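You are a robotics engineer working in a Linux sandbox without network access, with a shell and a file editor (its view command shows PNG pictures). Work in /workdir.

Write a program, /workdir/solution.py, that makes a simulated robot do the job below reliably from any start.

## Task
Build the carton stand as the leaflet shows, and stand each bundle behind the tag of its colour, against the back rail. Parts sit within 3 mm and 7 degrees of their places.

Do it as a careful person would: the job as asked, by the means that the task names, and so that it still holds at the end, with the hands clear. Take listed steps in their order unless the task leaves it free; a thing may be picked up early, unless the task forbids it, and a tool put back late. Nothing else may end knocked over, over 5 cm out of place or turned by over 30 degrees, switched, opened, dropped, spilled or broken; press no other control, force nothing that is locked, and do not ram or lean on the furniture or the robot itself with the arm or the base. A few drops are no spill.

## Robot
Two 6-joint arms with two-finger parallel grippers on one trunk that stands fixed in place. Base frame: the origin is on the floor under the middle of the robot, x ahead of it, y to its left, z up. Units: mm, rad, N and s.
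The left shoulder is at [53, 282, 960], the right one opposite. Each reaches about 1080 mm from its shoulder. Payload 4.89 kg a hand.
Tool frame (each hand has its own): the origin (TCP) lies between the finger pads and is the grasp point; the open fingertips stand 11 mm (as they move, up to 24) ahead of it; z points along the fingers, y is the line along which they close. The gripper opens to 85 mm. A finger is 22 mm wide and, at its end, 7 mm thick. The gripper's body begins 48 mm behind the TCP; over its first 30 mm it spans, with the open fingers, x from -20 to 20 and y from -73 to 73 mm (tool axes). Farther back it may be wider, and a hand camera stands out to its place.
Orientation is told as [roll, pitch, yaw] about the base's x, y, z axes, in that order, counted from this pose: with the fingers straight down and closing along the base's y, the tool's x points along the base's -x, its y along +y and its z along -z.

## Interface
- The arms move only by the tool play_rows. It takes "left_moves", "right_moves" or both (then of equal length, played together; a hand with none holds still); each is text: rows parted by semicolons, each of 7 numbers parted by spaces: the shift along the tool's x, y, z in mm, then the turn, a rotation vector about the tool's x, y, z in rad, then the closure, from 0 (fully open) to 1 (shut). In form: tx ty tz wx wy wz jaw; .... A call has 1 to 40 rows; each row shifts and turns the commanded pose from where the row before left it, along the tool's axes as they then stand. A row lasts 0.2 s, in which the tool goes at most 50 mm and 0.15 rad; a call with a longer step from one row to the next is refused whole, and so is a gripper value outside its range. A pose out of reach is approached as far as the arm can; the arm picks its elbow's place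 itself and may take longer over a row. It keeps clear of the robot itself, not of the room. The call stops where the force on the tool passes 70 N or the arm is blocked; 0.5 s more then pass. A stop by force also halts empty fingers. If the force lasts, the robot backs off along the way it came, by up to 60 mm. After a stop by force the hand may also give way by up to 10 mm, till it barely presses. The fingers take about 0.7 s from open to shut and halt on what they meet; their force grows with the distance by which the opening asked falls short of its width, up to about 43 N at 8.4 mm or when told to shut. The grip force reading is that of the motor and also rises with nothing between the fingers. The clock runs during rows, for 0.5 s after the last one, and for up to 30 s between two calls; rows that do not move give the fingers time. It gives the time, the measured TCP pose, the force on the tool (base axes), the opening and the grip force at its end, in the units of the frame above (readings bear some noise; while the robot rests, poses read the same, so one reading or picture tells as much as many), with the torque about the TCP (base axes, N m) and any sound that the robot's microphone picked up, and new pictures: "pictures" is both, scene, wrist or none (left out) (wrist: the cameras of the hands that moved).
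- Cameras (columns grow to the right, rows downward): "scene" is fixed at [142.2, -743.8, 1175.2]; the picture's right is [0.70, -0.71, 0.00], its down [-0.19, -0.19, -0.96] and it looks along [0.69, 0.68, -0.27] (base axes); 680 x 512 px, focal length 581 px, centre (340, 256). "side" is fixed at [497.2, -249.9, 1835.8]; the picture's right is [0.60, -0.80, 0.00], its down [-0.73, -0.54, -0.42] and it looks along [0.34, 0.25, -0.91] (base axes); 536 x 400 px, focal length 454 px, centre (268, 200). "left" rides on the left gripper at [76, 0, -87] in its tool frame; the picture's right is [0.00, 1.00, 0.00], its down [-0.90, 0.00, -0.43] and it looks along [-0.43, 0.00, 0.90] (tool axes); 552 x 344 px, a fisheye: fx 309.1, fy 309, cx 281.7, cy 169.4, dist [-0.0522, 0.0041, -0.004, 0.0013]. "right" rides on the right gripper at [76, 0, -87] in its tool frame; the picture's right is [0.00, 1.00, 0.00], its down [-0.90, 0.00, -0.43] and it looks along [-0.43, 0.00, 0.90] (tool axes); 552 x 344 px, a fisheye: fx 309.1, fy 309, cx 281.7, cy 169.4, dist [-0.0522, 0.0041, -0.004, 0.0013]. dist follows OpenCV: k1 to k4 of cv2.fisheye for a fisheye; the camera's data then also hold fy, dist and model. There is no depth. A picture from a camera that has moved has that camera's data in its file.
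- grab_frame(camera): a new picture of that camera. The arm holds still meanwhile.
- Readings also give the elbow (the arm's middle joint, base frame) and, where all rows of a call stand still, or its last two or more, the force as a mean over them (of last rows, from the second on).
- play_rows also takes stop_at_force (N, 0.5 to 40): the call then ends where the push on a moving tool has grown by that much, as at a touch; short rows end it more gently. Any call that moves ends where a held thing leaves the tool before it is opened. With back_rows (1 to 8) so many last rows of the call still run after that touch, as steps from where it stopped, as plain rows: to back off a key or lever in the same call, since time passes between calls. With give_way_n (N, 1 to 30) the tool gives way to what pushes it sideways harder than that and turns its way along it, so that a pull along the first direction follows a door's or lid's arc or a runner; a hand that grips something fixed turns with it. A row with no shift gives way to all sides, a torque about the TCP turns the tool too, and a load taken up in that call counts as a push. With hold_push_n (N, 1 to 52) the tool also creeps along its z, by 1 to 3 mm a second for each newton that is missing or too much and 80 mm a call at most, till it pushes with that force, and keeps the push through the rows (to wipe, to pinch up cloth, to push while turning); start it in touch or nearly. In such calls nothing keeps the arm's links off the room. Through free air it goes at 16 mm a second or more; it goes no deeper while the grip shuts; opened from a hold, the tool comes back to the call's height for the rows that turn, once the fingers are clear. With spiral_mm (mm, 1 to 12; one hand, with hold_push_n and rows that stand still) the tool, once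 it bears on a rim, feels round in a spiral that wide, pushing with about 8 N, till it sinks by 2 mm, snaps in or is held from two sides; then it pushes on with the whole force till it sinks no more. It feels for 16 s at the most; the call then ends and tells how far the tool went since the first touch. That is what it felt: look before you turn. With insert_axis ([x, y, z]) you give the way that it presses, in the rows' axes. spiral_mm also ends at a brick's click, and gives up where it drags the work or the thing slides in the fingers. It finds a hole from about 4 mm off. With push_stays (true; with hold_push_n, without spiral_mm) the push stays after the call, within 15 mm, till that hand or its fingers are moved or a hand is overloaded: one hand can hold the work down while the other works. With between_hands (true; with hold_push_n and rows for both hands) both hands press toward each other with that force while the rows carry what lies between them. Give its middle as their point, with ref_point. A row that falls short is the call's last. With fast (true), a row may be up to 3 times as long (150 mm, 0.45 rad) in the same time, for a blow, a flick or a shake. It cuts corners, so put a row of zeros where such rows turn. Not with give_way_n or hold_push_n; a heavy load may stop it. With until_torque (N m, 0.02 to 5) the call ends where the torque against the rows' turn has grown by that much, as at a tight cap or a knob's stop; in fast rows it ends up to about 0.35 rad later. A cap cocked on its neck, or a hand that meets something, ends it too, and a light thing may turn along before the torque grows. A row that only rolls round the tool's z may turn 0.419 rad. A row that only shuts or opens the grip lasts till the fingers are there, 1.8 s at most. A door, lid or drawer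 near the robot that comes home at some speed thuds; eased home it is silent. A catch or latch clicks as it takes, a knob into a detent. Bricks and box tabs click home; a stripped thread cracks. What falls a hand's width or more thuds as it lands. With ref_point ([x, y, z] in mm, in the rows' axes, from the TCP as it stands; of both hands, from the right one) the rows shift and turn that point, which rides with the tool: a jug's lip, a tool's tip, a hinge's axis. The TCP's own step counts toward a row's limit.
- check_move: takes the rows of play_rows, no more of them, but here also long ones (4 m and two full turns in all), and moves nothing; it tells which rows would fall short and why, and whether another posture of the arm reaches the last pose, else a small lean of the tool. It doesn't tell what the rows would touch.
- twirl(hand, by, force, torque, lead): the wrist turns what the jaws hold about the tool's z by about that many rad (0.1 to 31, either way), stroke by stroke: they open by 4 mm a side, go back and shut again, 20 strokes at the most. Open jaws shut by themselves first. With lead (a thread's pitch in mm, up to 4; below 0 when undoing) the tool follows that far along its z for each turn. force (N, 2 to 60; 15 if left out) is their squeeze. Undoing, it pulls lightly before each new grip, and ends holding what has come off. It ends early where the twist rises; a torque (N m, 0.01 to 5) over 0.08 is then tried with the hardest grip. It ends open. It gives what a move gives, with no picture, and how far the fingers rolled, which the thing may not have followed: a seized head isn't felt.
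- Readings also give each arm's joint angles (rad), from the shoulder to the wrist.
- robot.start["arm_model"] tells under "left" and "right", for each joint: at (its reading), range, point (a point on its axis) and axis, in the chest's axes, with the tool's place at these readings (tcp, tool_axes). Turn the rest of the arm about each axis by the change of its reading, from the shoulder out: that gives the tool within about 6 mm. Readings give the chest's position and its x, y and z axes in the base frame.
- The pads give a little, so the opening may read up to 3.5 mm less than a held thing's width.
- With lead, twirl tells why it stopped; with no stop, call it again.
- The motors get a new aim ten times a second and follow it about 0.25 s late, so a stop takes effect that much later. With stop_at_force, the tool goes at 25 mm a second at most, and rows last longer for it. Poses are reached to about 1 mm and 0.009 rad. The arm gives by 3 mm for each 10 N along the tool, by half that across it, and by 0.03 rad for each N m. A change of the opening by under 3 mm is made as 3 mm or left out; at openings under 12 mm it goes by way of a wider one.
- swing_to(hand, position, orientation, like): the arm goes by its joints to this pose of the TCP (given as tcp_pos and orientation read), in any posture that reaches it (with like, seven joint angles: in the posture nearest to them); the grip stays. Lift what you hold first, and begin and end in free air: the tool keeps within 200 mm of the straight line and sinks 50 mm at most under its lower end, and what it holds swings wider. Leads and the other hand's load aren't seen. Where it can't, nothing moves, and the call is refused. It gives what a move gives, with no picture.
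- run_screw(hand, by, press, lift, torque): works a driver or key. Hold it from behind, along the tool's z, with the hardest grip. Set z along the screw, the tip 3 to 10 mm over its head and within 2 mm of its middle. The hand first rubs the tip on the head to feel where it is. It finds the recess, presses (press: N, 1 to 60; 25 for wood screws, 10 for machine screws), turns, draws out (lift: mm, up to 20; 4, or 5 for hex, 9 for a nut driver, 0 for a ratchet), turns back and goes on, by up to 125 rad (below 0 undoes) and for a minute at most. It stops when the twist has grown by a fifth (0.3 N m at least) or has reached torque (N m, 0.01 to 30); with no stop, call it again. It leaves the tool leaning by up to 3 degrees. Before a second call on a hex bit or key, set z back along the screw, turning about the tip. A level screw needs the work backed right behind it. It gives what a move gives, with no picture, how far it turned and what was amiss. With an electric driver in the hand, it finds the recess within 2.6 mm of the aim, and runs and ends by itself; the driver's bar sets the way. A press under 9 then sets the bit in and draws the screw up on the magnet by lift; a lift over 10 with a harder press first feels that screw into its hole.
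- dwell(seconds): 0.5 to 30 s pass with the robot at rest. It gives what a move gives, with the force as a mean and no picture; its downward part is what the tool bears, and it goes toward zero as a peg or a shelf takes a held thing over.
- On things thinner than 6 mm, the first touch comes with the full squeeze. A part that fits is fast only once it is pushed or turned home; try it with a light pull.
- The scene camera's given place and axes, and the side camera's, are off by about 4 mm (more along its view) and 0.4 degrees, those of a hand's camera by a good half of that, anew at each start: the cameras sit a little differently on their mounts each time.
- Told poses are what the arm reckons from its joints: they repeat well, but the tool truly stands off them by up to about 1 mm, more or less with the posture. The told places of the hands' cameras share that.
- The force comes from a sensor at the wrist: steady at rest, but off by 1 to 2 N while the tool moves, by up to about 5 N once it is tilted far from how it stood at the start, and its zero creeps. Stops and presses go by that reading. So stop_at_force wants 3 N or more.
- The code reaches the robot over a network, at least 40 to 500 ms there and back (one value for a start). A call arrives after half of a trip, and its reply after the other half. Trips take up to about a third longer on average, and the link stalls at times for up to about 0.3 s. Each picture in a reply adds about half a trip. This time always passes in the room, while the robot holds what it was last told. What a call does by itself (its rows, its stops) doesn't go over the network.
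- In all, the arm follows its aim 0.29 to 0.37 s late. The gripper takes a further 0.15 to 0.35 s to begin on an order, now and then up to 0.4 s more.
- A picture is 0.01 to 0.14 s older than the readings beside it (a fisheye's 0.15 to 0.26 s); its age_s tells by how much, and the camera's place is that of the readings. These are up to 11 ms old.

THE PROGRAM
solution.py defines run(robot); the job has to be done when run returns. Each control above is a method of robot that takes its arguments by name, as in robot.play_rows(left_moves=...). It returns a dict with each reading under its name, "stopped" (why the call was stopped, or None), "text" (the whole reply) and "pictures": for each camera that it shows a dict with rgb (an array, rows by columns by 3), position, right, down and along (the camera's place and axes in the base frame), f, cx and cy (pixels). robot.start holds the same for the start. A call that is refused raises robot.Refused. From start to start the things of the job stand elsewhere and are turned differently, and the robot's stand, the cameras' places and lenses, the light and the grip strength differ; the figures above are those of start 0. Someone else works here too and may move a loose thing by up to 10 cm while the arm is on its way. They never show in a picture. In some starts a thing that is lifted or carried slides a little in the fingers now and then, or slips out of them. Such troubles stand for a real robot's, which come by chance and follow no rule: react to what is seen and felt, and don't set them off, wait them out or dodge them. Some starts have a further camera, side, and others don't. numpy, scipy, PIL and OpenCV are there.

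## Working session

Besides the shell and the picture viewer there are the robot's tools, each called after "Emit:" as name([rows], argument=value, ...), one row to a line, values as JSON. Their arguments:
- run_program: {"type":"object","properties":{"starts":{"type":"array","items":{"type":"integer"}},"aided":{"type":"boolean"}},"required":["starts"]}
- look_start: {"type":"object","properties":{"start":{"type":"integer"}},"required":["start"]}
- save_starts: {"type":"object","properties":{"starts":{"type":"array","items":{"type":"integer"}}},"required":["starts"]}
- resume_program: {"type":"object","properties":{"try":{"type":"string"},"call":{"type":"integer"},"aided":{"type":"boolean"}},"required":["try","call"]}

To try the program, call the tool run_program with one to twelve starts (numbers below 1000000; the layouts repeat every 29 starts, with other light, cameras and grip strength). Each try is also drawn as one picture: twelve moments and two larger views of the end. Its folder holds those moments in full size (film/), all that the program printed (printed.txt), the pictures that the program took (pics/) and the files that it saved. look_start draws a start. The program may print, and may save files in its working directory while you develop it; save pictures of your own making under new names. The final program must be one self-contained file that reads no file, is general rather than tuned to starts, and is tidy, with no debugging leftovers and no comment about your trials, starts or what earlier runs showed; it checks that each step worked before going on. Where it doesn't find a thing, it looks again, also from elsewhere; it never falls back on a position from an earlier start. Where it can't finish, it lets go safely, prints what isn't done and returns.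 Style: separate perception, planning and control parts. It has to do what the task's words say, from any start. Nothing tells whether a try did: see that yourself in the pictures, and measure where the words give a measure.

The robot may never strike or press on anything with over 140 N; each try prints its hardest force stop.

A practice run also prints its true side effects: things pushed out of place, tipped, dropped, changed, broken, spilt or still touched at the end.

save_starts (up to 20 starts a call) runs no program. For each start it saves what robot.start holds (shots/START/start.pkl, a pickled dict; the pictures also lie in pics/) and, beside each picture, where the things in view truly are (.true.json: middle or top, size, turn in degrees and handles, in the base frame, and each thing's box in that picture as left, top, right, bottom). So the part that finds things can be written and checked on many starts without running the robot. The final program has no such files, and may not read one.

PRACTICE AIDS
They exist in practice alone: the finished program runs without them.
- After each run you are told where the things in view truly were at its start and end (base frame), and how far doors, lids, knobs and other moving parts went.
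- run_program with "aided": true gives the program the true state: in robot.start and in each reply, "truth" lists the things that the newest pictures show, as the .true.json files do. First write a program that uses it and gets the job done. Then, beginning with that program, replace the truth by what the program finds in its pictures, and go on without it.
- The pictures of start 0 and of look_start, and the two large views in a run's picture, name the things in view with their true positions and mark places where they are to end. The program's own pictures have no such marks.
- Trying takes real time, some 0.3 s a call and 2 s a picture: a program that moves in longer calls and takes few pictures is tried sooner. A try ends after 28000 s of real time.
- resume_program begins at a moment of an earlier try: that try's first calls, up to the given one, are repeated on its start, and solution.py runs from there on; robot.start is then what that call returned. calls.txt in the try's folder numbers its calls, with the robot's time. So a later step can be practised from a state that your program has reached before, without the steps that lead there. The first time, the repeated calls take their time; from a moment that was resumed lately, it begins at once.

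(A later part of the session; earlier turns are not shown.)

Emit:
run_program(starts=[62,63,64,65,66,67,68,69,70,71,72,73], aided=false)

```text
start 62: the program ran to its end; ended at 649 s after 297 calls; force stops 0; side effects: none; picture: runs/041_start62/film.png
truly, at the start (base frame, mm): stand base middle [893.0, -82.0, 778.0], turned -89.0 degrees; wire hoop middle [906.0, 279.0, 805.0], turned -89.0 degrees; wire hoop middle [906.0, 234.0, 805.0], turned -89.0 degrees; wire hoop middle [907.0, 189.0, 805.0], turned -89.0 degrees; wire hoop middle [908.0, 144.0, 805.0], turned -89.0 degrees; wire hoop middle [909.0, 99.0, 805.0], turned -89.0 degrees; back rail middle [728.0, -85.0, 772.0], turned -89.0 degrees; green size tag middle [778.0, 153.0, 787.0], turned -89.0 degrees; green-banded bundle middle [888.0, -323.0, 808.0], turned -89.0 degrees; blue size tag middle [775.0, 281.0, 787.0], turned -89.0 degrees; blue-banded bundle middle [891.0, -455.0, 813.0], turned -89.0 degrees; orange size tag middle [780.0, 89.0, 787.0], turned -89.0 degrees; orange-banded bundle middle [887.0, -257.0, 819.0], turned -89.0 degrees; red size tag middle [777.0, 217.0, 787.0], turned -89.0 degrees; red-banded bundle middle [890.0, -389.0, 826.0], turned -89.0 degrees; tag holder middle [778.0, 185.0, 767.0], turned -89.0 degrees
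truly, at the end (base frame, mm): stand base middle [893.0, -82.0, 778.0], turned -89.0 degrees; wire hoop middle [916.0, 23.0, 803.0], turned -89.0 degrees; wire hoop middle [917.0, -28.0, 803.0], turned -89.0 degrees; wire hoop middle [919.0, -79.0, 803.0], turned -89.0 degrees; wire hoop middle [920.0, -135.0, 803.0], turned -89.0 degrees; wire hoop middle [921.0, -186.0, 803.0], turned -89.0 degrees; back rail middle [1006.0, -79.0, 794.0], turned -89.0 degrees; green size tag middle [786.0, -7.0, 785.0], turned -89.0 degrees; green-banded bundle middle [933.0, -2.0, 830.0], turned -89.0 degrees; blue size tag middle [787.0, -58.0, 785.0], turned -89.0 degrees; blue-banded bundle middle [923.0, -54.0, 835.0], turned -89.0 degrees; orange size tag middle [788.0, -110.0, 785.0], turned -89.0 degrees; orange-banded bundle middle [915.0, -107.0, 841.0], turned -89.0 degrees; red size tag middle [789.0, -163.0, 785.0], turned -89.0 degrees; red-banded bundle middle [906.0, -158.0, 848.0], turned -89.0 degrees
[237] LOWER FAILED red bundle
The stand is built, and each bundle stands behind its tag against the back rail.
[297] END cpu 41 clock 649

start 63: the program ran to its end; ended at 628 s after 288 calls; force stops 0; side effects: none; picture: runs/041_start63/film.png
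truly, at the start (base frame, mm): stand base middle [835.0, -70.0, 778.0], turned -90.0 degrees; wire hoop middle [855.0, 290.0, 805.0], turned -90.0 degrees; wire hoop middle [855.0, 245.0, 805.0], turned -90.0 degrees; wire hoop middle [855.0, 200.0, 805.0], turned -90.0 degrees; wire hoop middle [855.0, 155.0, 805.0], turned -90.0 degrees; wire hoop middle [855.0, 110.0, 805.0], turned -90.0 degrees; back rail middle [670.0, -70.0, 772.0], turned -90.0 degrees; green size tag middle [725.0, 167.0, 787.0], turned -90.0 degrees; green-banded bundle middle [825.0, -311.0, 808.0], turned -90.0 degrees; blue size tag middle [725.0, 295.0, 787.0], turned -90.0 degrees; blue-banded bundle middle [825.0, -443.0, 813.0], turned -90.0 degrees; orange size tag middle [725.0, 103.0, 787.0], turned -90.0 degrees; orange-banded bundle middle [825.0, -245.0, 819.0], turned -90.0 degrees; red size tag middle [725.0, 231.0, 787.0], turned -90.0 degrees; red-banded bundle middle [825.0, -377.0, 826.0], turned -90.0 degrees; tag holder middle [725.0, 199.0, 767.0], turned -90.0 degrees
truly, at the end (base frame, mm): stand base middle [835.0, -70.0, 778.0], turned -90.0 degrees; wire hoop middle [861.0, 34.0, 803.0], turned -90.0 degrees; wire hoop middle [861.0, -18.0, 803.0], turned -90.0 degrees; wire hoop middle [860.0, -70.0, 803.0], turned -90.0 degrees; wire hoop middle [860.0, -124.0, 803.0], turned -90.0 degrees; wire hoop middle [860.0, -174.0, 803.0], turned -90.0 degrees; back rail middle [948.0, -71.0, 794.0], turned -90.0 degrees; green size tag middle [730.0, 8.0, 785.0], turned -90.0 degrees; green-banded bundle middle [876.0, 8.0, 830.0], turned -90.0 degrees; blue size tag middle [729.0, -45.0, 785.0], turned -90.0 degrees; blue-banded bundle middle [866.0, -44.0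, 835.0], turned -90.0 degrees; orange size tag middle [729.0, -96.0, 785.0], turned -90.0 degrees; orange-banded bundle middle [856.0, -97.0, 841.0], turned -90.0 degrees; red size tag middle [730.0, -148.0, 785.0], turned -90.0 degrees; red-banded bundle middle [846.0, -148.0, 848.0], turned -90.0 degrees
The stand is built, and each bundle stands behind its tag against the back rail.
[288] END cpu 40 clock 628

start 64: the program ran to its end; ended at 780 s after 289 calls; force stops 0; side effects: none; picture: runs/041_start64/film.png
truly, at the start (base frame, mm): stand base middle [785.0, -70.0, 778.0], turned -90.0 degrees; wire hoop middle [805.0, 290.0, 805.0], turned -90.0 degrees; wire hoop middle [805.0, 245.0, 805.0], turned -90.0 degrees; wire hoop middle [805.0, 200.0, 805.0], turned -90.0 degrees; wire hoop middle [805.0, 155.0, 805.0], turned -90.0 degrees; wire hoop middle [805.0, 110.0, 805.0], turned -90.0 degrees; back rail middle [620.0, -70.0, 772.0], turned -90.0 degrees; green size tag middle [675.0, 167.0, 787.0], turned -90.0 degrees; green-banded bundle middle [775.0, -311.0, 808.0], turned -90.0 degrees; blue size tag middle [675.0, 295.0, 787.0], turned -90.0 degrees; blue-banded bundle middle [775.0, -443.0, 813.0], turned -90.0 degrees; orange size tag middle [675.0, 103.0, 787.0], turned -90.0 degrees; orange-banded bundle middle [775.0, -245.0, 819.0], turned -90.0 degrees; red size tag middle [675.0, 231.0, 787.0], turned -90.0 degrees; red-banded bundle middle [775.0, -377.0, 826.0], turned -90.0 degrees; tag holder middle [675.0, 199.0, 767.0], turned -90.0 degrees
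truly, at the end (base frame, mm): stand base middle [785.0, -70.0, 778.0], turned -90.0 degrees; wire hoop middle [810.0, 35.0, 803.0], turned -90.0 degrees; wire hoop middle [811.0, -18.0, 803.0], turned -90.0 degrees; wire hoop middle [811.0, -70.0, 803.0], turned -90.0 degrees; wire hoop middle [810.0, -122.0, 803.0], turned -90.0 degrees; wire hoop middle [811.0, -174.0, 803.0], turned -90.0 degrees; back rail middle [898.0, -71.0, 794.0], turned -90.0 degrees; green size tag middle [679.0, 7.0, 785.0], turned -90.0 degrees; green-banded bundle middle [826.0, 9.0, 830.0], turned -90.0 degrees; blue size tag middle [680.0, -44.0, 785.0], turned -90.0 degrees; blue-banded bundle middle [816.0, -44.0, 835.0], turned -90.0 degrees; orange size tag middle [679.0, -96.0, 785.0], turned -90.0 degrees; orange-banded bundle middle [806.0, -96.0, 841.0], turned -90.0 degrees; red size tag middle [679.0, -148.0, 785.0], turned -90.0 degrees; red-banded bundle middle [796.0, -148.0, 848.0], turned -90.0 degrees; tag holder middle [675.0, 199.0, 767.0], turned -90.0 degrees
The stand is built, and each bundle stands behind its tag against the back rail.
[289] END cpu 41 clock 780

start 65: the program ran to its end; ended at 653 s after 294 calls; force stops 0; side effects: none; picture: runs/041_start65/film.png
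truly, at the start (base frame, mm): stand base middle [804.0, 26.0, 778.0], turned -88.0 degrees; wire hoop middle [812.0, 386.0, 805.0], turned -88.0 degrees; wire hoop middle [814.0, 341.0, 805.0], turned -88.0 degrees; wire hoop middle [815.0, 296.0, 805.0], turned -88.0 degrees; wire hoop middle [816.0, 251.0, 805.0], turned -88.0 degrees; wire hoop middle [818.0, 206.0, 805.0], turned -88.0 degrees; back rail middle [639.0, 20.0, 772.0], turned -88.0 degrees; green size tag middle [686.0, 259.0, 787.0], turned -88.0 degrees; green-banded bundle middle [802.0, -216.0, 808.0], turned -88.0 degrees; blue size tag middle [682.0, 387.0, 787.0], turned -88.0 degrees; blue-banded bundle middle [806.0, -347.0, 813.0], turned -88.0 degrees; orange size tag middle [688.0, 195.0, 787.0], turned -88.0 degrees; orange-banded bundle middle [800.0, -150.0, 819.0], turned -88.0 degrees; red size tag middle [684.0, 323.0, 787.0], turned -88.0 degrees; red-banded bundle middle [804.0, -281.0, 826.0], turned -88.0 degrees; tag holder middle [685.0, 291.0, 767.0], turned -88.0 degrees
truly, at the end (base frame, mm): stand base middle [806.0, 27.0, 778.0], turned -89.0 degrees; wire hoop middle [829.0, 131.0, 803.0], turned -88.0 degrees; wire hoop middle [830.0, 80.0, 803.0], turned -88.0 degrees; wire hoop middle [831.0, 28.0, 803.0], turned -89.0 degrees; wire hoop middle [833.0, -24.0, 803.0], turned -89.0 degrees; wire hoop middle [835.0, -78.0, 803.0], turned -89.0 degrees; back rail middle [919.0, 29.0, 794.0], turned -89.0 degrees; green size tag middle [698.0, 102.0, 785.0], turned -89.0 degrees; green-banded bundle middle [845.0, 106.0, 830.0], turned -89.0 degrees; blue size tag middle [699.0, 50.0, 785.0], turned -88.0 degrees; blue-banded bundle middle [836.0, 55.0, 835.0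], turned -89.0 degrees; orange size tag middle [701.0, -1.0, 785.0], turned -89.0 degrees; orange-banded bundle middle [828.0, 2.0, 841.0], turned -89.0 degrees; red size tag middle [702.0, -54.0, 785.0], turned -89.0 degrees; red-banded bundle middle [819.0, -50.0, 848.0], turned -89.0 degrees; tag holder middle [685.0, 291.0, 767.0], turned -88.0 degrees
[165] LOWER FAILED blue tag
The stand is built, and each bundle stands behind its tag against the back rail.
[294] END cpu 49 clock 652

start 66: the program ran to its end; ended at 789 s after 359 calls; force stops 0; side effects: none; picture: runs/041_start66/film.png
truly, at the start (base frame, mm): stand base middle [894.0, -127.0, 778.0], turned -90.0 degrees; wire hoop middle [913.0, 233.0, 805.0], turned -90.0 degrees; wire hoop middle [913.0, 188.0, 805.0], turned -90.0 degrees; wire hoop middle [913.0, 143.0, 805.0], turned -90.0 degrees; wire hoop middle [913.0, 98.0, 805.0], turned -90.0 degrees; wire hoop middle [914.0, 53.0, 805.0], turned -90.0 degrees; back rail middle [729.0, -127.0, 772.0], turned -90.0 degrees; green size tag middle [783.0, 110.0, 787.0], turned -90.0 degrees; green-banded bundle middle [885.0, -368.0, 808.0], turned -90.0 degrees; blue size tag middle [783.0, 238.0, 787.0], turned -90.0 degrees; blue-banded bundle middle [886.0, -500.0, 813.0], turned -90.0 degrees; orange size tag middle [784.0, 46.0, 787.0], turned -90.0 degrees; orange-banded bundle middle [885.0, -302.0, 819.0], turned -90.0 degrees; red size tag middle [783.0, 174.0, 787.0], turned -90.0 degrees; red-banded bundle middle [885.0, -434.0, 826.0], turned -90.0 degrees; tag holder middle [783.0, 142.0, 767.0], turned -90.0 degrees
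truly, at the end (base frame, mm): stand base middle [894.0, -127.0, 778.0], turned -90.0 degrees; wire hoop middle [919.0, -74.0, 803.0], turned -90.0 degrees; wire hoop middle [919.0, -124.0, 803.0], turned -90.0 degrees; wire hoop middle [919.0, -25.0, 803.0], turned 90.0 degrees; wire hoop middle [919.0, -181.0, 803.0], turned -90.0 degrees; wire hoop middle [919.0, -228.0, 803.0], turned -90.0 degrees; back rail middle [1007.0, -126.0, 794.0], turned -90.0 degrees; green size tag middle [788.0, -49.0, 785.0], turned -90.0 degrees; green-banded bundle middle [934.0, -47.0, 830.0], turned -90.0 degrees; blue size tag middle [788.0, -101.0, 785.0], turned -90.0 degrees; blue-banded bundle middle [924.0, -99.0, 835.0], turned -90.0 degrees; orange size tag middle [788.0, -153.0, 785.0], turned -90.0 degrees; orange-banded bundle middle [916.0, -152.0, 841.0], turned -90.0 degrees; red size tag middle [788.0, -204.0, 785.0], turned -90.0 degrees; red-banded bundle middle [905.0, -205.0, 848.0], turned -90.0 degrees
[ 72]    LOST in play right 10 from [905.8  97.4 856.4] at [906.2  97.8 885. ] gap 0.0 stopped in row 7 (right hand): the held thing left the tool; the comma
Looking again: the hoop 4 slipped out of the right hand.
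[ 93] FOUND hoop 4 [913.  97. 805.] up [-0. -0.  1.]
[119]    LOST in play left 21 from [904.4 142.8 895.1] at [ 910.4 -121.4  913.3] gap 0.0 stopped in row 16 (left hand): the held thing left the tool; the comma
Looking again: the hoop 2 slipped out of the left hand.
[140] FOUND hoop 2 [ 918. -100.  783.] up [ 0. -1.  0.]
[140] PICK hoop 2        right cost 35.0 site [-45.   0.  56.] w 6 skim tilt 40 roll  -86 str 798 room -0.4 open 11 at [ 962. -123.  807.] cpu 0.3
[146] PUT  hoop 2        right cost  6.1 site [-45.   0.  56.] w 6 skim tilt 50 roll   96 str 725 room 9.2 open 24 lean 0 cpu 0.0
The stand is built, and each bundle stands behind its tag against the back rail.
[359] END cpu 65 clock 789

start 67: the program ran to its end; ended at 770 s after 291 calls; force stops 0; side effects: none; picture: runs/041_start67/film.png
truly, at the start (base frame, mm): stand base middle [811.0, -70.0, 778.0], turned -3.0 degrees; wire hoop middle [805.0, 290.0, 805.0], turned -90.0 degrees; wire hoop middle [805.0, 245.0, 805.0], turned -90.0 degrees; wire hoop middle [805.0, 200.0, 805.0], turned -90.0 degrees; wire hoop middle [805.0, 155.0, 805.0], turned -90.0 degrees; wire hoop middle [805.0, 110.0, 805.0], turned -90.0 degrees; back rail middle [620.0, -70.0, 772.0], turned -90.0 degrees; green size tag middle [675.0, 167.0, 787.0], turned -90.0 degrees; green-banded bundle middle [775.0, -311.0, 808.0], turned -90.0 degrees; blue size tag middle [675.0, 295.0, 787.0], turned -90.0 degrees; blue-banded bundle middle [775.0, -443.0, 813.0], turned -90.0 degrees; orange size tag middle [675.0, 103.0, 787.0], turned -90.0 degrees; orange-banded bundle middle [775.0, -245.0, 819.0], turned -90.0 degrees; red size tag middle [675.0, 231.0, 787.0], turned -90.0 degrees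; red-banded bundle middle [775.0, -377.0, 826.0], turned -90.0 degrees; tag holder middle [675.0, 199.0, 767.0], turned -90.0 degrees
truly, at the end (base frame, mm): stand base middle [811.0, -70.0, 778.0], turned -3.0 degrees; wire hoop middle [710.0, -39.0, 803.0], turned 177.0 degrees; wire hoop middle [762.0, -43.0, 803.0], turned 177.0 degrees; wire hoop middle [811.0, -46.0, 803.0], turned 177.0 degrees; wire hoop middle [864.0, -49.0, 803.0], turned -3.0 degrees; wire hoop middle [916.0, -51.0, 803.0], turned -3.0 degrees; back rail middle [817.0, 42.0, 794.0], turned -3.0 degrees; green size tag middle [727.0, -172.0, 785.0], turned -3.0 degrees; green-banded bundle middle [736.0, -25.0, 830.0], turned -3.0 degrees; blue size tag middle [779.0, -174.0, 785.0], turned 177.0 degrees; blue-banded bundle middle [786.0, -38.0, 835.0], turned -3.0 degrees; orange size tag middle [830.0, -177.0, 785.0], turned -3.0 degrees; orange-banded bundle middle [838.0, -50.0, 841.0], turned -3.0 degrees; red size tag middle [882.0, -180.0, 785.0], turned 177.0 degrees; red-banded bundle middle [889.0, -63.0, 848.0], turned -3.0 degrees; tag holder middle [675.0, 199.0, 767.0], turned -90.0 degrees
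The stand is built, and each bundle stands behind its tag against the back rail.
[291] END cpu 51 clock 769

start 68: the program ran to its end; ended at 635 s after 287 calls; force stops 0; side effects: none; picture: runs/041_start68/film.png
truly, at the start (base frame, mm): stand base middle [835.0, -20.0, 778.0], turned -90.0 degrees; wire hoop middle [855.0, 340.0, 805.0], turned -90.0 degrees; wire hoop middle [855.0, 295.0, 805.0], turned -90.0 degrees; wire hoop middle [855.0, 250.0, 805.0], turned -90.0 degrees; wire hoop middle [855.0, 205.0, 805.0], turned -90.0 degrees; wire hoop middle [855.0, 160.0, 805.0], turned -90.0 degrees; back rail middle [670.0, -20.0, 772.0], turned -90.0 degrees; green size tag middle [725.0, 217.0, 787.0], turned -90.0 degrees; green-banded bundle middle [825.0, -261.0, 808.0], turned -90.0 degrees; blue size tag middle [725.0, 345.0, 787.0], turned -90.0 degrees; blue-banded bundle middle [825.0, -393.0, 813.0], turned -90.0 degrees; orange size tag middle [725.0, 153.0, 787.0], turned -90.0 degrees; orange-banded bundle middle [825.0, -195.0, 819.0], turned -90.0 degrees; red size tag middle [725.0, 281.0, 787.0], turned -90.0 degrees; red-banded bundle middle [825.0, -327.0, 826.0], turned -90.0 degrees; tag holder middle [725.0, 249.0, 767.0], turned -90.0 degrees
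truly, at the end (base frame, mm): stand base middle [835.0, -20.0, 778.0], turned -90.0 degrees; wire hoop middle [861.0, 86.0, 803.0], turned -90.0 degrees; wire hoop middle [861.0, 32.0, 803.0], turned -90.0 degrees; wire hoop middle [861.0, -20.0, 803.0], turned -90.0 degrees; wire hoop middle [861.0, -72.0, 803.0], turned -90.0 degrees; wire hoop middle [860.0, -124.0, 803.0], turned -90.0 degrees; back rail middle [948.0, -20.0, 794.0], turned -90.0 degrees; green size tag middle [730.0, 58.0, 785.0], turned -90.0 degrees; green-banded bundle middle [876.0, 58.0, 830.0], turned -90.0 degrees; blue size tag middle [730.0, 5.0, 785.0], turned -90.0 degrees; blue-banded bundle middle [866.0, 5.0, 835.0], turned -90.0 degrees; orange size tag middle [729.0, -46.0, 785.0], turned -90.0 degrees; orange-banded bundle middle [856.0, -46.0, 841.0], turned -90.0 degrees; red size tag middle [729.0, -98.0, 785.0], turned -90.0 degrees; red-banded bundle middle [846.0, -99.0, 848.0], turned -90.0 degrees; tag holder middle [725.0, 249.0, 767.0], turned -90.0 degrees
The stand is built, and each bundle stands behind its tag against the back rail.
[287] END cpu 40 clock 635

start 69: the program ran to its end; ended at 704 s after 313 calls; force stops 0; side effects: none; picture: runs/041_start69/film.png
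truly, at the start (base frame, mm): stand base middle [885.0, -120.0, 778.0], turned -90.0 degrees; wire hoop middle [905.0, 240.0, 805.0], turned -90.0 degrees; wire hoop middle [905.0, 195.0, 805.0], turned -90.0 degrees; wire hoop middle [905.0, 150.0, 805.0], turned -90.0 degrees; wire hoop middle [905.0, 105.0, 805.0], turned -90.0 degrees; wire hoop middle [905.0, 60.0, 805.0], turned -90.0 degrees; back rail middle [720.0, -120.0, 772.0], turned -90.0 degrees; green size tag middle [775.0, 117.0, 787.0], turned -90.0 degrees; green-banded bundle middle [875.0, -361.0, 808.0], turned -90.0 degrees; blue size tag middle [775.0, 245.0, 787.0], turned -90.0 degrees; blue-banded bundle middle [875.0, -493.0, 813.0], turned -90.0 degrees; orange size tag middle [775.0, 53.0, 787.0], turned -90.0 degrees; orange-banded bundle middle [875.0, -295.0, 819.0], turned -90.0 degrees; red size tag middle [775.0, 181.0, 787.0], turned -90.0 degrees; red-banded bundle middle [875.0, -427.0, 826.0], turned -90.0 degrees; stand board middle [855.0, -120.0, 754.0], turned -90.0 degrees
truly, at the end (base frame, mm): stand base middle [885.0, -120.0, 778.0], turned -90.0 degrees; wire hoop middle [911.0, -14.0, 803.0], turned -90.0 degrees; wire hoop middle [910.0, -68.0, 803.0], turned -90.0 degrees; wire hoop middle [911.0, -172.0, 803.0], turned -90.0 degrees; wire hoop middle [910.0, -118.0, 803.0], turned -90.0 degrees; wire hoop middle [910.0, -224.0, 803.0], turned -90.0 degrees; back rail middle [998.0, -120.0, 794.0], turned -90.0 degrees; green size tag middle [780.0, -42.0, 785.0], turned -90.0 degrees; green-banded bundle middle [926.0, -42.0, 830.0], turned -90.0 degrees; blue size tag middle [779.0, -95.0, 785.0], turned -90.0 degrees; blue-banded bundle middle [916.0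, -94.0, 835.0], turned -90.0 degrees; orange size tag middle [780.0, -147.0, 785.0], turned -90.0 degrees; orange-banded bundle middle [906.0, -146.0, 841.0], turned -90.0 degrees; red size tag middle [779.0, -198.0, 785.0], turned -90.0 degrees; red-banded bundle middle [896.0, -197.0, 848.0], turned -90.0 degrees
[ 61]    LOST in play right 21 from [898.4 105.9 896. ] at [ 903.2 -171.4  913.7] gap 0.0 stopped in row 17 (right hand): the held thing left the tool; the comm
Looking again: the hoop 4 slipped out of the right hand.
[229] REPLAN orange bundle
[253] LOWER FAILED red bundle
The stand is built, and each bundle stands behind its tag against the back rail.
[313] END cpu 50 clock 704

start 70: the program ran to its end; ended at 695 s after 300 calls; force stops 0; side effects: none; picture: runs/041_start70/film.png
truly, at the start (base frame, mm): stand base middle [853.0, -138.0, 778.0], turned -88.0 degrees; wire hoop middle [860.0, 223.0, 805.0], turned -88.0 degrees; wire hoop middle [862.0, 178.0, 805.0], turned -88.0 degrees; wire hoop middle [863.0, 133.0, 805.0], turned -88.0 degrees; wire hoop middle [865.0, 88.0, 805.0], turned -88.0 degrees; wire hoop middle [867.0, 43.0, 805.0], turned -88.0 degrees; back rail middle [688.0, -143.0, 772.0], turned -88.0 degrees; green size tag middle [735.0, 95.0, 787.0], turned -88.0 degrees; green-banded bundle middle [851.0, -379.0, 808.0], turned -88.0 degrees; blue size tag middle [730.0, 223.0, 787.0], turned -88.0 degrees; blue-banded bundle middle [855.0, -511.0, 813.0], turned -88.0 degrees; orange size tag middle [737.0, 31.0, 787.0], turned -88.0 degrees; orange-banded bundle middle [849.0, -313.0, 819.0], turned -88.0 degrees; red size tag middle [733.0, 159.0, 787.0], turned -88.0 degrees; red-banded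 bundle middle [853.0, -445.0, 826.0], turned -88.0 degrees; tag holder middle [734.0, 127.0, 767.0], turned -88.0 degrees
truly, at the end (base frame, mm): stand base middle [853.0, -138.0, 778.0], turned -88.0 degrees; wire hoop middle [874.0, -33.0, 803.0], turned -88.0 degrees; wire hoop middle [875.0, -85.0, 803.0], turned -88.0 degrees; wire hoop middle [878.0, -137.0, 803.0], turned -88.0 degrees; wire hoop middle [880.0, -189.0, 803.0], turned -88.0 degrees; wire hoop middle [882.0, -242.0, 803.0], turned -88.0 degrees; back rail middle [966.0, -134.0, 794.0], turned -88.0 degrees; green size tag middle [744.0, -64.0, 785.0], turned -88.0 degrees; green-banded bundle middle [891.0, -59.0, 830.0], turned -88.0 degrees; blue size tag middle [746.0, -116.0, 785.0], turned -88.0 degrees; blue-banded bundle middle [883.0, -111.0, 835.0], turned -88.0 degrees; orange size tag middle [748.0, -168.0, 785.0], turned -88.0 degrees; orange-banded bundle middle [874.0, -163.0, 841.0], turned -88.0 degrees; red size tag middle [750.0, -219.0, 785.0], turned -88.0 degrees; red-banded bundle middle [866.0, -216.0, 848.0], turned -88.0 degrees
[152] LOWER FAILED green tag
[240] LOWER FAILED red bundle
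The stand is built, and each bundle stands behind its tag against the back rail.
[300] END cpu 42 clock 695

start 71: the program ran to its end; ended at 924 s after 372 calls; force stops 0; side effects: none; picture: runs/041_start71/film.png
truly, at the start (base frame, mm): stand base middle [870.0, 17.0, 778.0], turned 1.0 degrees; wire hoop middle [855.0, 390.0, 805.0], turned -90.0 degrees; wire hoop middle [855.0, 345.0, 805.0], turned -90.0 degrees; wire hoop middle [855.0, 300.0, 805.0], turned -90.0 degrees; wire hoop middle [855.0, 255.0, 805.0], turned -90.0 degrees; wire hoop middle [855.0, 210.0, 805.0], turned -90.0 degrees; back rail middle [670.0, 30.0, 772.0], turned -90.0 degrees; green size tag middle [725.0, 267.0, 787.0], turned -90.0 degrees; green-banded bundle middle [825.0, -211.0, 808.0], turned -90.0 degrees; blue size tag middle [725.0, 395.0, 787.0], turned -90.0 degrees; blue-banded bundle middle [825.0, -343.0, 813.0], turned -90.0 degrees; orange size tag middle [725.0, 203.0, 787.0], turned -90.0 degrees; orange-banded bundle middle [825.0, -145.0, 819.0], turned -90.0 degrees; red size tag middle [725.0, 331.0, 787.0], turned -90.0 degrees; red-banded bundle middle [825.0, -277.0, 826.0], turned -90.0 degrees; tag holder middle [725.0, 299.0, 767.0], turned -90.0 degrees
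truly, at the end (base frame, mm): stand base middle [870.0, 17.0, 778.0], turned 1.0 degrees; wire hoop middle [767.0, 40.0, 803.0], turned -179.0 degrees; wire hoop middle [817.0, 40.0, 803.0], turned -179.0 degrees; wire hoop middle [868.0, 42.0, 803.0], turned -179.0 degrees; wire hoop middle [921.0, 44.0, 803.0], turned -179.0 degrees; wire hoop middle [976.0, 44.0, 803.0], turned -179.0 degrees; back rail middle [869.0, 130.0, 794.0], turned 1.0 degrees; green size tag middle [794.0, -90.0, 785.0], turned -179.0 degrees; green-banded bundle middle [792.0, 56.0, 830.0], turned 1.0 degrees; blue size tag middle [846.0, -89.0, 785.0], turned -178.0 degrees; blue-banded bundle middle [843.0, 48.0, 835.0], turned 1.0 degrees; orange size tag middle [899.0, -89.0, 785.0], turned 2.0 degrees; orange-banded bundle middle [896.0, 38.0, 841.0], turned -179.0 degrees; red size tag middle [950.0, -87.0, 785.0], turned -179.0 degrees; red-banded bundle middle [947.0, 30.0, 848.0], turned -179.0 degrees; tag holder middle [725.0, 299.0, 767.0], turned -90.0 degrees
Looking again: the green tag was not seen in the hand, over the stand.
Looking again: the green tag was not seen in the hand, over the stand.
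[173] REPLAN green tag
Looking again: the green tag was not seen in the hand, over the stand.
[190] REPLAN green tag
Looking again: the green tag was not seen in the hand, over the stand.
Looking again: the green tag was not seen in the hand, over the stand.
Looking again: the green tag was not seen in the hand, over the stand.
The stand is built, and each bundle stands behind its tag against the back rail.
[372] END cpu 87 clock 924

start 72: the program ran to its end; ended at 712 s after 321 calls; force stops 0; side effects: none; picture: runs/041_start72/film.png
truly, at the start (base frame, mm): stand base middle [840.0, -27.0, 778.0], turned -90.0 degrees; wire hoop middle [859.0, 333.0, 805.0], turned -90.0 degrees; wire hoop middle [859.0, 288.0, 805.0], turned -90.0 degrees; wire hoop middle [859.0, 243.0, 805.0], turned -90.0 degrees; wire hoop middle [859.0, 198.0, 805.0], turned -90.0 degrees; wire hoop middle [860.0, 153.0, 805.0], turned -90.0 degrees; back rail middle [675.0, -28.0, 772.0], turned -90.0 degrees; green size tag middle [729.0, 209.0, 787.0], turned -90.0 degrees; green-banded bundle middle [831.0, -268.0, 808.0], turned -90.0 degrees; blue size tag middle [729.0, 337.0, 787.0], turned -90.0 degrees; blue-banded bundle middle [823.0, -399.0, 813.0], turned -91.0 degrees; orange size tag middle [730.0, 145.0, 787.0], turned -90.0 degrees; orange-banded bundle middle [831.0, -202.0, 819.0], turned -90.0 degrees; red size tag middle [729.0, 273.0, 787.0], turned -90.0 degrees; red-banded bundle middle [832.0, -334.0, 826.0], turned -90.0 degrees; tag holder middle [729.0, 241.0, 767.0], turned -90.0 degrees
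truly, at the end (base frame, mm): stand base middle [840.0, -27.0, 778.0], turned -90.0 degrees; wire hoop middle [865.0, 76.0, 803.0], turned -90.0 degrees; wire hoop middle [865.0, 25.0, 803.0], turned -90.0 degrees; wire hoop middle [866.0, -28.0, 803.0], turned -90.0 degrees; wire hoop middle [865.0, -81.0, 803.0], turned -90.0 degrees; wire hoop middle [866.0, -131.0, 803.0], turned -90.0 degrees; back rail middle [953.0, -26.0, 794.0], turned -90.0 degrees; green size tag middle [734.0, 50.0, 785.0], turned -90.0 degrees; green-banded bundle middle [881.0, 51.0, 830.0], turned -90.0 degrees; blue size tag middle [734.0, -3.0, 785.0], turned -90.0 degrees; blue-banded bundle middle [871.0, -1.0, 835.0], turned -90.0 degrees; orange size tag middle [735.0, -54.0, 785.0], turned -90.0 degrees; orange-banded bundle middle [861.0, -54.0, 841.0], turned -90.0 degrees; red size tag middle [735.0, -106.0, 785.0], turned -90.0 degrees; red-banded bundle middle [852.0, -106.0, 848.0], turned -90.0 degrees; tag holder middle [729.0, 241.0, 767.0], turned -90.0 degrees
[ 58]    LOST in play left 10 from [855.  198.4 857.9] at [855.2 198.7 885.4] gap 0.0 stopped in row 7 (left hand): the held thing left the tool; the comman
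Looking again: the hoop 3 slipped out of the left hand.
[ 80] FOUND hoop 3 [860. 198. 805.] up [ 0. -0.  1.]
[210] LOWER FAILED orange tag
The stand is built, and each bundle stands behind its tag against the back rail.
[321] END cpu 49 clock 712

start 73: the program ran to its end; ended at 625 s after 287 calls; force stops 0; side effects: none; picture: runs/041_start73/film.png
truly, at the start (base frame, mm): stand base middle [847.0, -27.0, 778.0], turned -90.0 degrees; wire hoop middle [867.0, 333.0, 805.0], turned -90.0 degrees; wire hoop middle [867.0, 288.0, 805.0], turned -90.0 degrees; wire hoop middle [867.0, 243.0, 805.0], turned -90.0 degrees; wire hoop middle [867.0, 198.0, 805.0], turned -90.0 degrees; wire hoop middle [867.0, 153.0, 805.0], turned -90.0 degrees; back rail middle [682.0, -26.0, 772.0], turned -90.0 degrees; green size tag middle [737.0, 210.0, 787.0], turned -90.0 degrees; green-banded bundle middle [836.0, -268.0, 808.0], turned -90.0 degrees; blue size tag middle [737.0, 338.0, 787.0], turned -90.0 degrees; blue-banded bundle middle [836.0, -400.0, 813.0], turned -90.0 degrees; orange size tag middle [737.0, 146.0, 787.0], turned -90.0 degrees; orange-banded bundle middle [837.0, -202.0, 819.0], turned -90.0 degrees; red size tag middle [737.0, 274.0, 787.0], turned -90.0 degrees; red-banded bundle middle [836.0, -334.0, 826.0], turned -90.0 degrees; tag holder middle [737.0, 242.0, 767.0], turned -90.0 degrees
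truly, at the end (base frame, mm): stand base middle [847.0, -27.0, 778.0], turned -90.0 degrees; wire hoop middle [873.0, 77.0, 803.0], turned -90.0 degrees; wire hoop middle [873.0, 27.0, 803.0], turned -90.0 degrees; wire hoop middle [873.0, -29.0, 803.0], turned -90.0 degrees; wire hoop middle [871.0, -81.0, 803.0], turned -90.0 degrees; wire hoop middle [872.0, -130.0, 803.0], turned -90.0 degrees; back rail middle [960.0, -27.0, 794.0], turned -90.0 degrees; green size tag middle [741.0, 51.0, 785.0], turned -90.0 degrees; green-banded bundle middle [888.0, 51.0, 830.0], turned -90.0 degrees; blue size tag middle [741.0, -1.0, 785.0], turned -90.0 degrees; blue-banded bundle middle [878.0, -2.0, 835.0], turned -90.0 degrees; orange size tag middle [741.0, -52.0, 785.0], turned -90.0 degrees; orange-banded bundle middle [868.0, -53.0, 841.0], turned -90.0 degrees; red size tag middle [741.0, -105.0, 785.0], turned -90.0 degrees; red-banded bundle middle [857.0, -105.0, 848.0], turned -90.0 degrees; tag holder middle [737.0, 242.0, 767.0], turned -90.0 degrees
The stand is built, and each bundle stands behind its tag against the back rail.
[287] END cpu 39 clock 625
```

```bash
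cd /workdir; ls; wc -l src/*.py; cat dev/build.sh
```

```text
dev
old
pics
runs
shots
solution.py
src
start0
   159 src/a_geometry.py
   185 src/b_kit.py
   172 src/c_robot.py
   656 src/d_perception.py
   573 src/e_planning.py
   108 src/f_control.py
   367 src/g_job.py
  2220 total
#!/bin/bash
# build.sh [final | drop KINDS]: concatenates src into solution.py (with dev hooks unless final)
cd /workdir; cat src/*.py > dev/main.py
if [ "$1" = final ]; then cp dev/main.py solution.py; else cat dev/main.py dev/hooks.py ${1:+dev/$1.py} | sed "s/%KINDS%/'$2'/" > solution.py; fi
python -m pyflakes dev/main.py 2>/dev/null; true
```

```bash
cd /workdir; ls runs | tail -14; grep -v "fit " runs/041_start71/log.txt | grep -n -i "green tag" | head -60
```

```text
039_start21
040_start54
041_start62
041_start63
041_start64
041_start65
041_start66
041_start67
041_start68
041_start69
041_start70
041_start71
041_start72
041_start73
27:[ 35    81s] PART green tag [725.5  268.17 761.33   0.     0.    -0.19]  
127:[139   337s] PICK green tag     left  cost  7.9 site [ 0.  0. 41.] w34 tilt 10 roll   -1 str 532 room 7.4 open 52 at [723. 268. 814.] cpu 0.3
133:[145   352s] PUT  green tag     left  cost  3.2 site [ 0.  0. 41.] w34 tilt 10 roll   65 str 763 room 8.3 open 52 lean 0 cpu 0.0
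137:[150   370s] TROUBLE the green tag was not seen in the hand, over the stand
150:[158   390s] PART green tag [791.48 -90.63 913.74  -0.07   0.2  -89.01]  
158:[158   390s] PUT  green tag     left  cost  1.6 site [ 0.  0. 41.] w34 tilt 10 roll   65 str 764 room 8.3 open 52 lean 0 cpu 0.0
161:[162   398s] TROUBLE the green tag was not seen in the hand, over the stand
173:[169   412s] PART green tag [794.04 -90.32 914.44   0.25  -0.11 -89.06]  
181:[169   412s] PUT  green tag     left  cost  1.6 site [ 0.  0. 41.] w34 tilt 10 roll   65 str 764 room 8.3 open 52 lean 0 cpu 0.0
184:[173   421s] REPLAN green tag
185:[173   421s] PUT  green tag     left  cost  2.4 site [ 0.  0. 41.] w34 tilt 15 roll   66 str 750 room 5.9 open 52 lean 0 cpu 0.0
188:[177   429s] TROUBLE the green tag was not seen in the hand, over the stand
202:[186   454s] PART green tag [794.31 -90.58 916.02  -0.3    0.12 -88.91]  
210:[186   454s] PUT  green tag     left  cost  2.3 site [ 0.  0. 41.] w34 tilt 15 roll   66 str 750 room 5.9 open 52 lean 0 cpu 0.0
213:[190   462s] REPLAN green tag
214:[190   462s] PUT  green tag     left  cost  1.9 site [ 0.  0. 41.] w34 tilt  9 roll   65 str 766 room 7.6 open 52 lean 0 cpu 0.0
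217:[194   469s] TROUBLE the green tag was not seen in the hand, over the stand
229:[201   486s] PART green tag [794.7  -90.2  915.07  -0.04  -0.13 -89.11]  
237:[201   486s] PUT  green tag     left  cost  1.8 site [ 0.  0. 41.] w34 tilt  9 roll   65 str 766 room 7.6 open 52 lean 0 cpu 0.0
240:[205   494s] TROUBLE the green tag was not seen in the hand, over the stand
252:[212   510s] PART green tag [794.5  -90.   915.17  -0.04  -0.13 -89.11]  
260:[212   510s] PUT  green tag     left  cost  1.8 site [ 0.  0. 41.] w34 tilt  9 roll   65 str 766 room 7.6 open 52 lean 0 cpu 0.0
263:[216   517s] TROUBLE the green tag was not seen in the hand, over the stand
276:[224   533s] PART green tag [794.89 -90.24 914.97   0.01   0.27 -89.14]  
284:[224   533s] PUT  green tag     left  cost  1.8 site [ 0.  0. 41.] w34 tilt  9 roll   65 str 766 room 7.6 open 52 lean 0 cpu 0.0
291:[234   551s] SEAT green tag [ 0.21  0.1   0.05 -0.06  0.13  0.02] base [870.6   17.33 779.33   0.    -0.    91.06] 
415:[370   914s] PART green tag [794.33 -89.45 759.38  -0.05  -0.15 -88.91] seat OK
```

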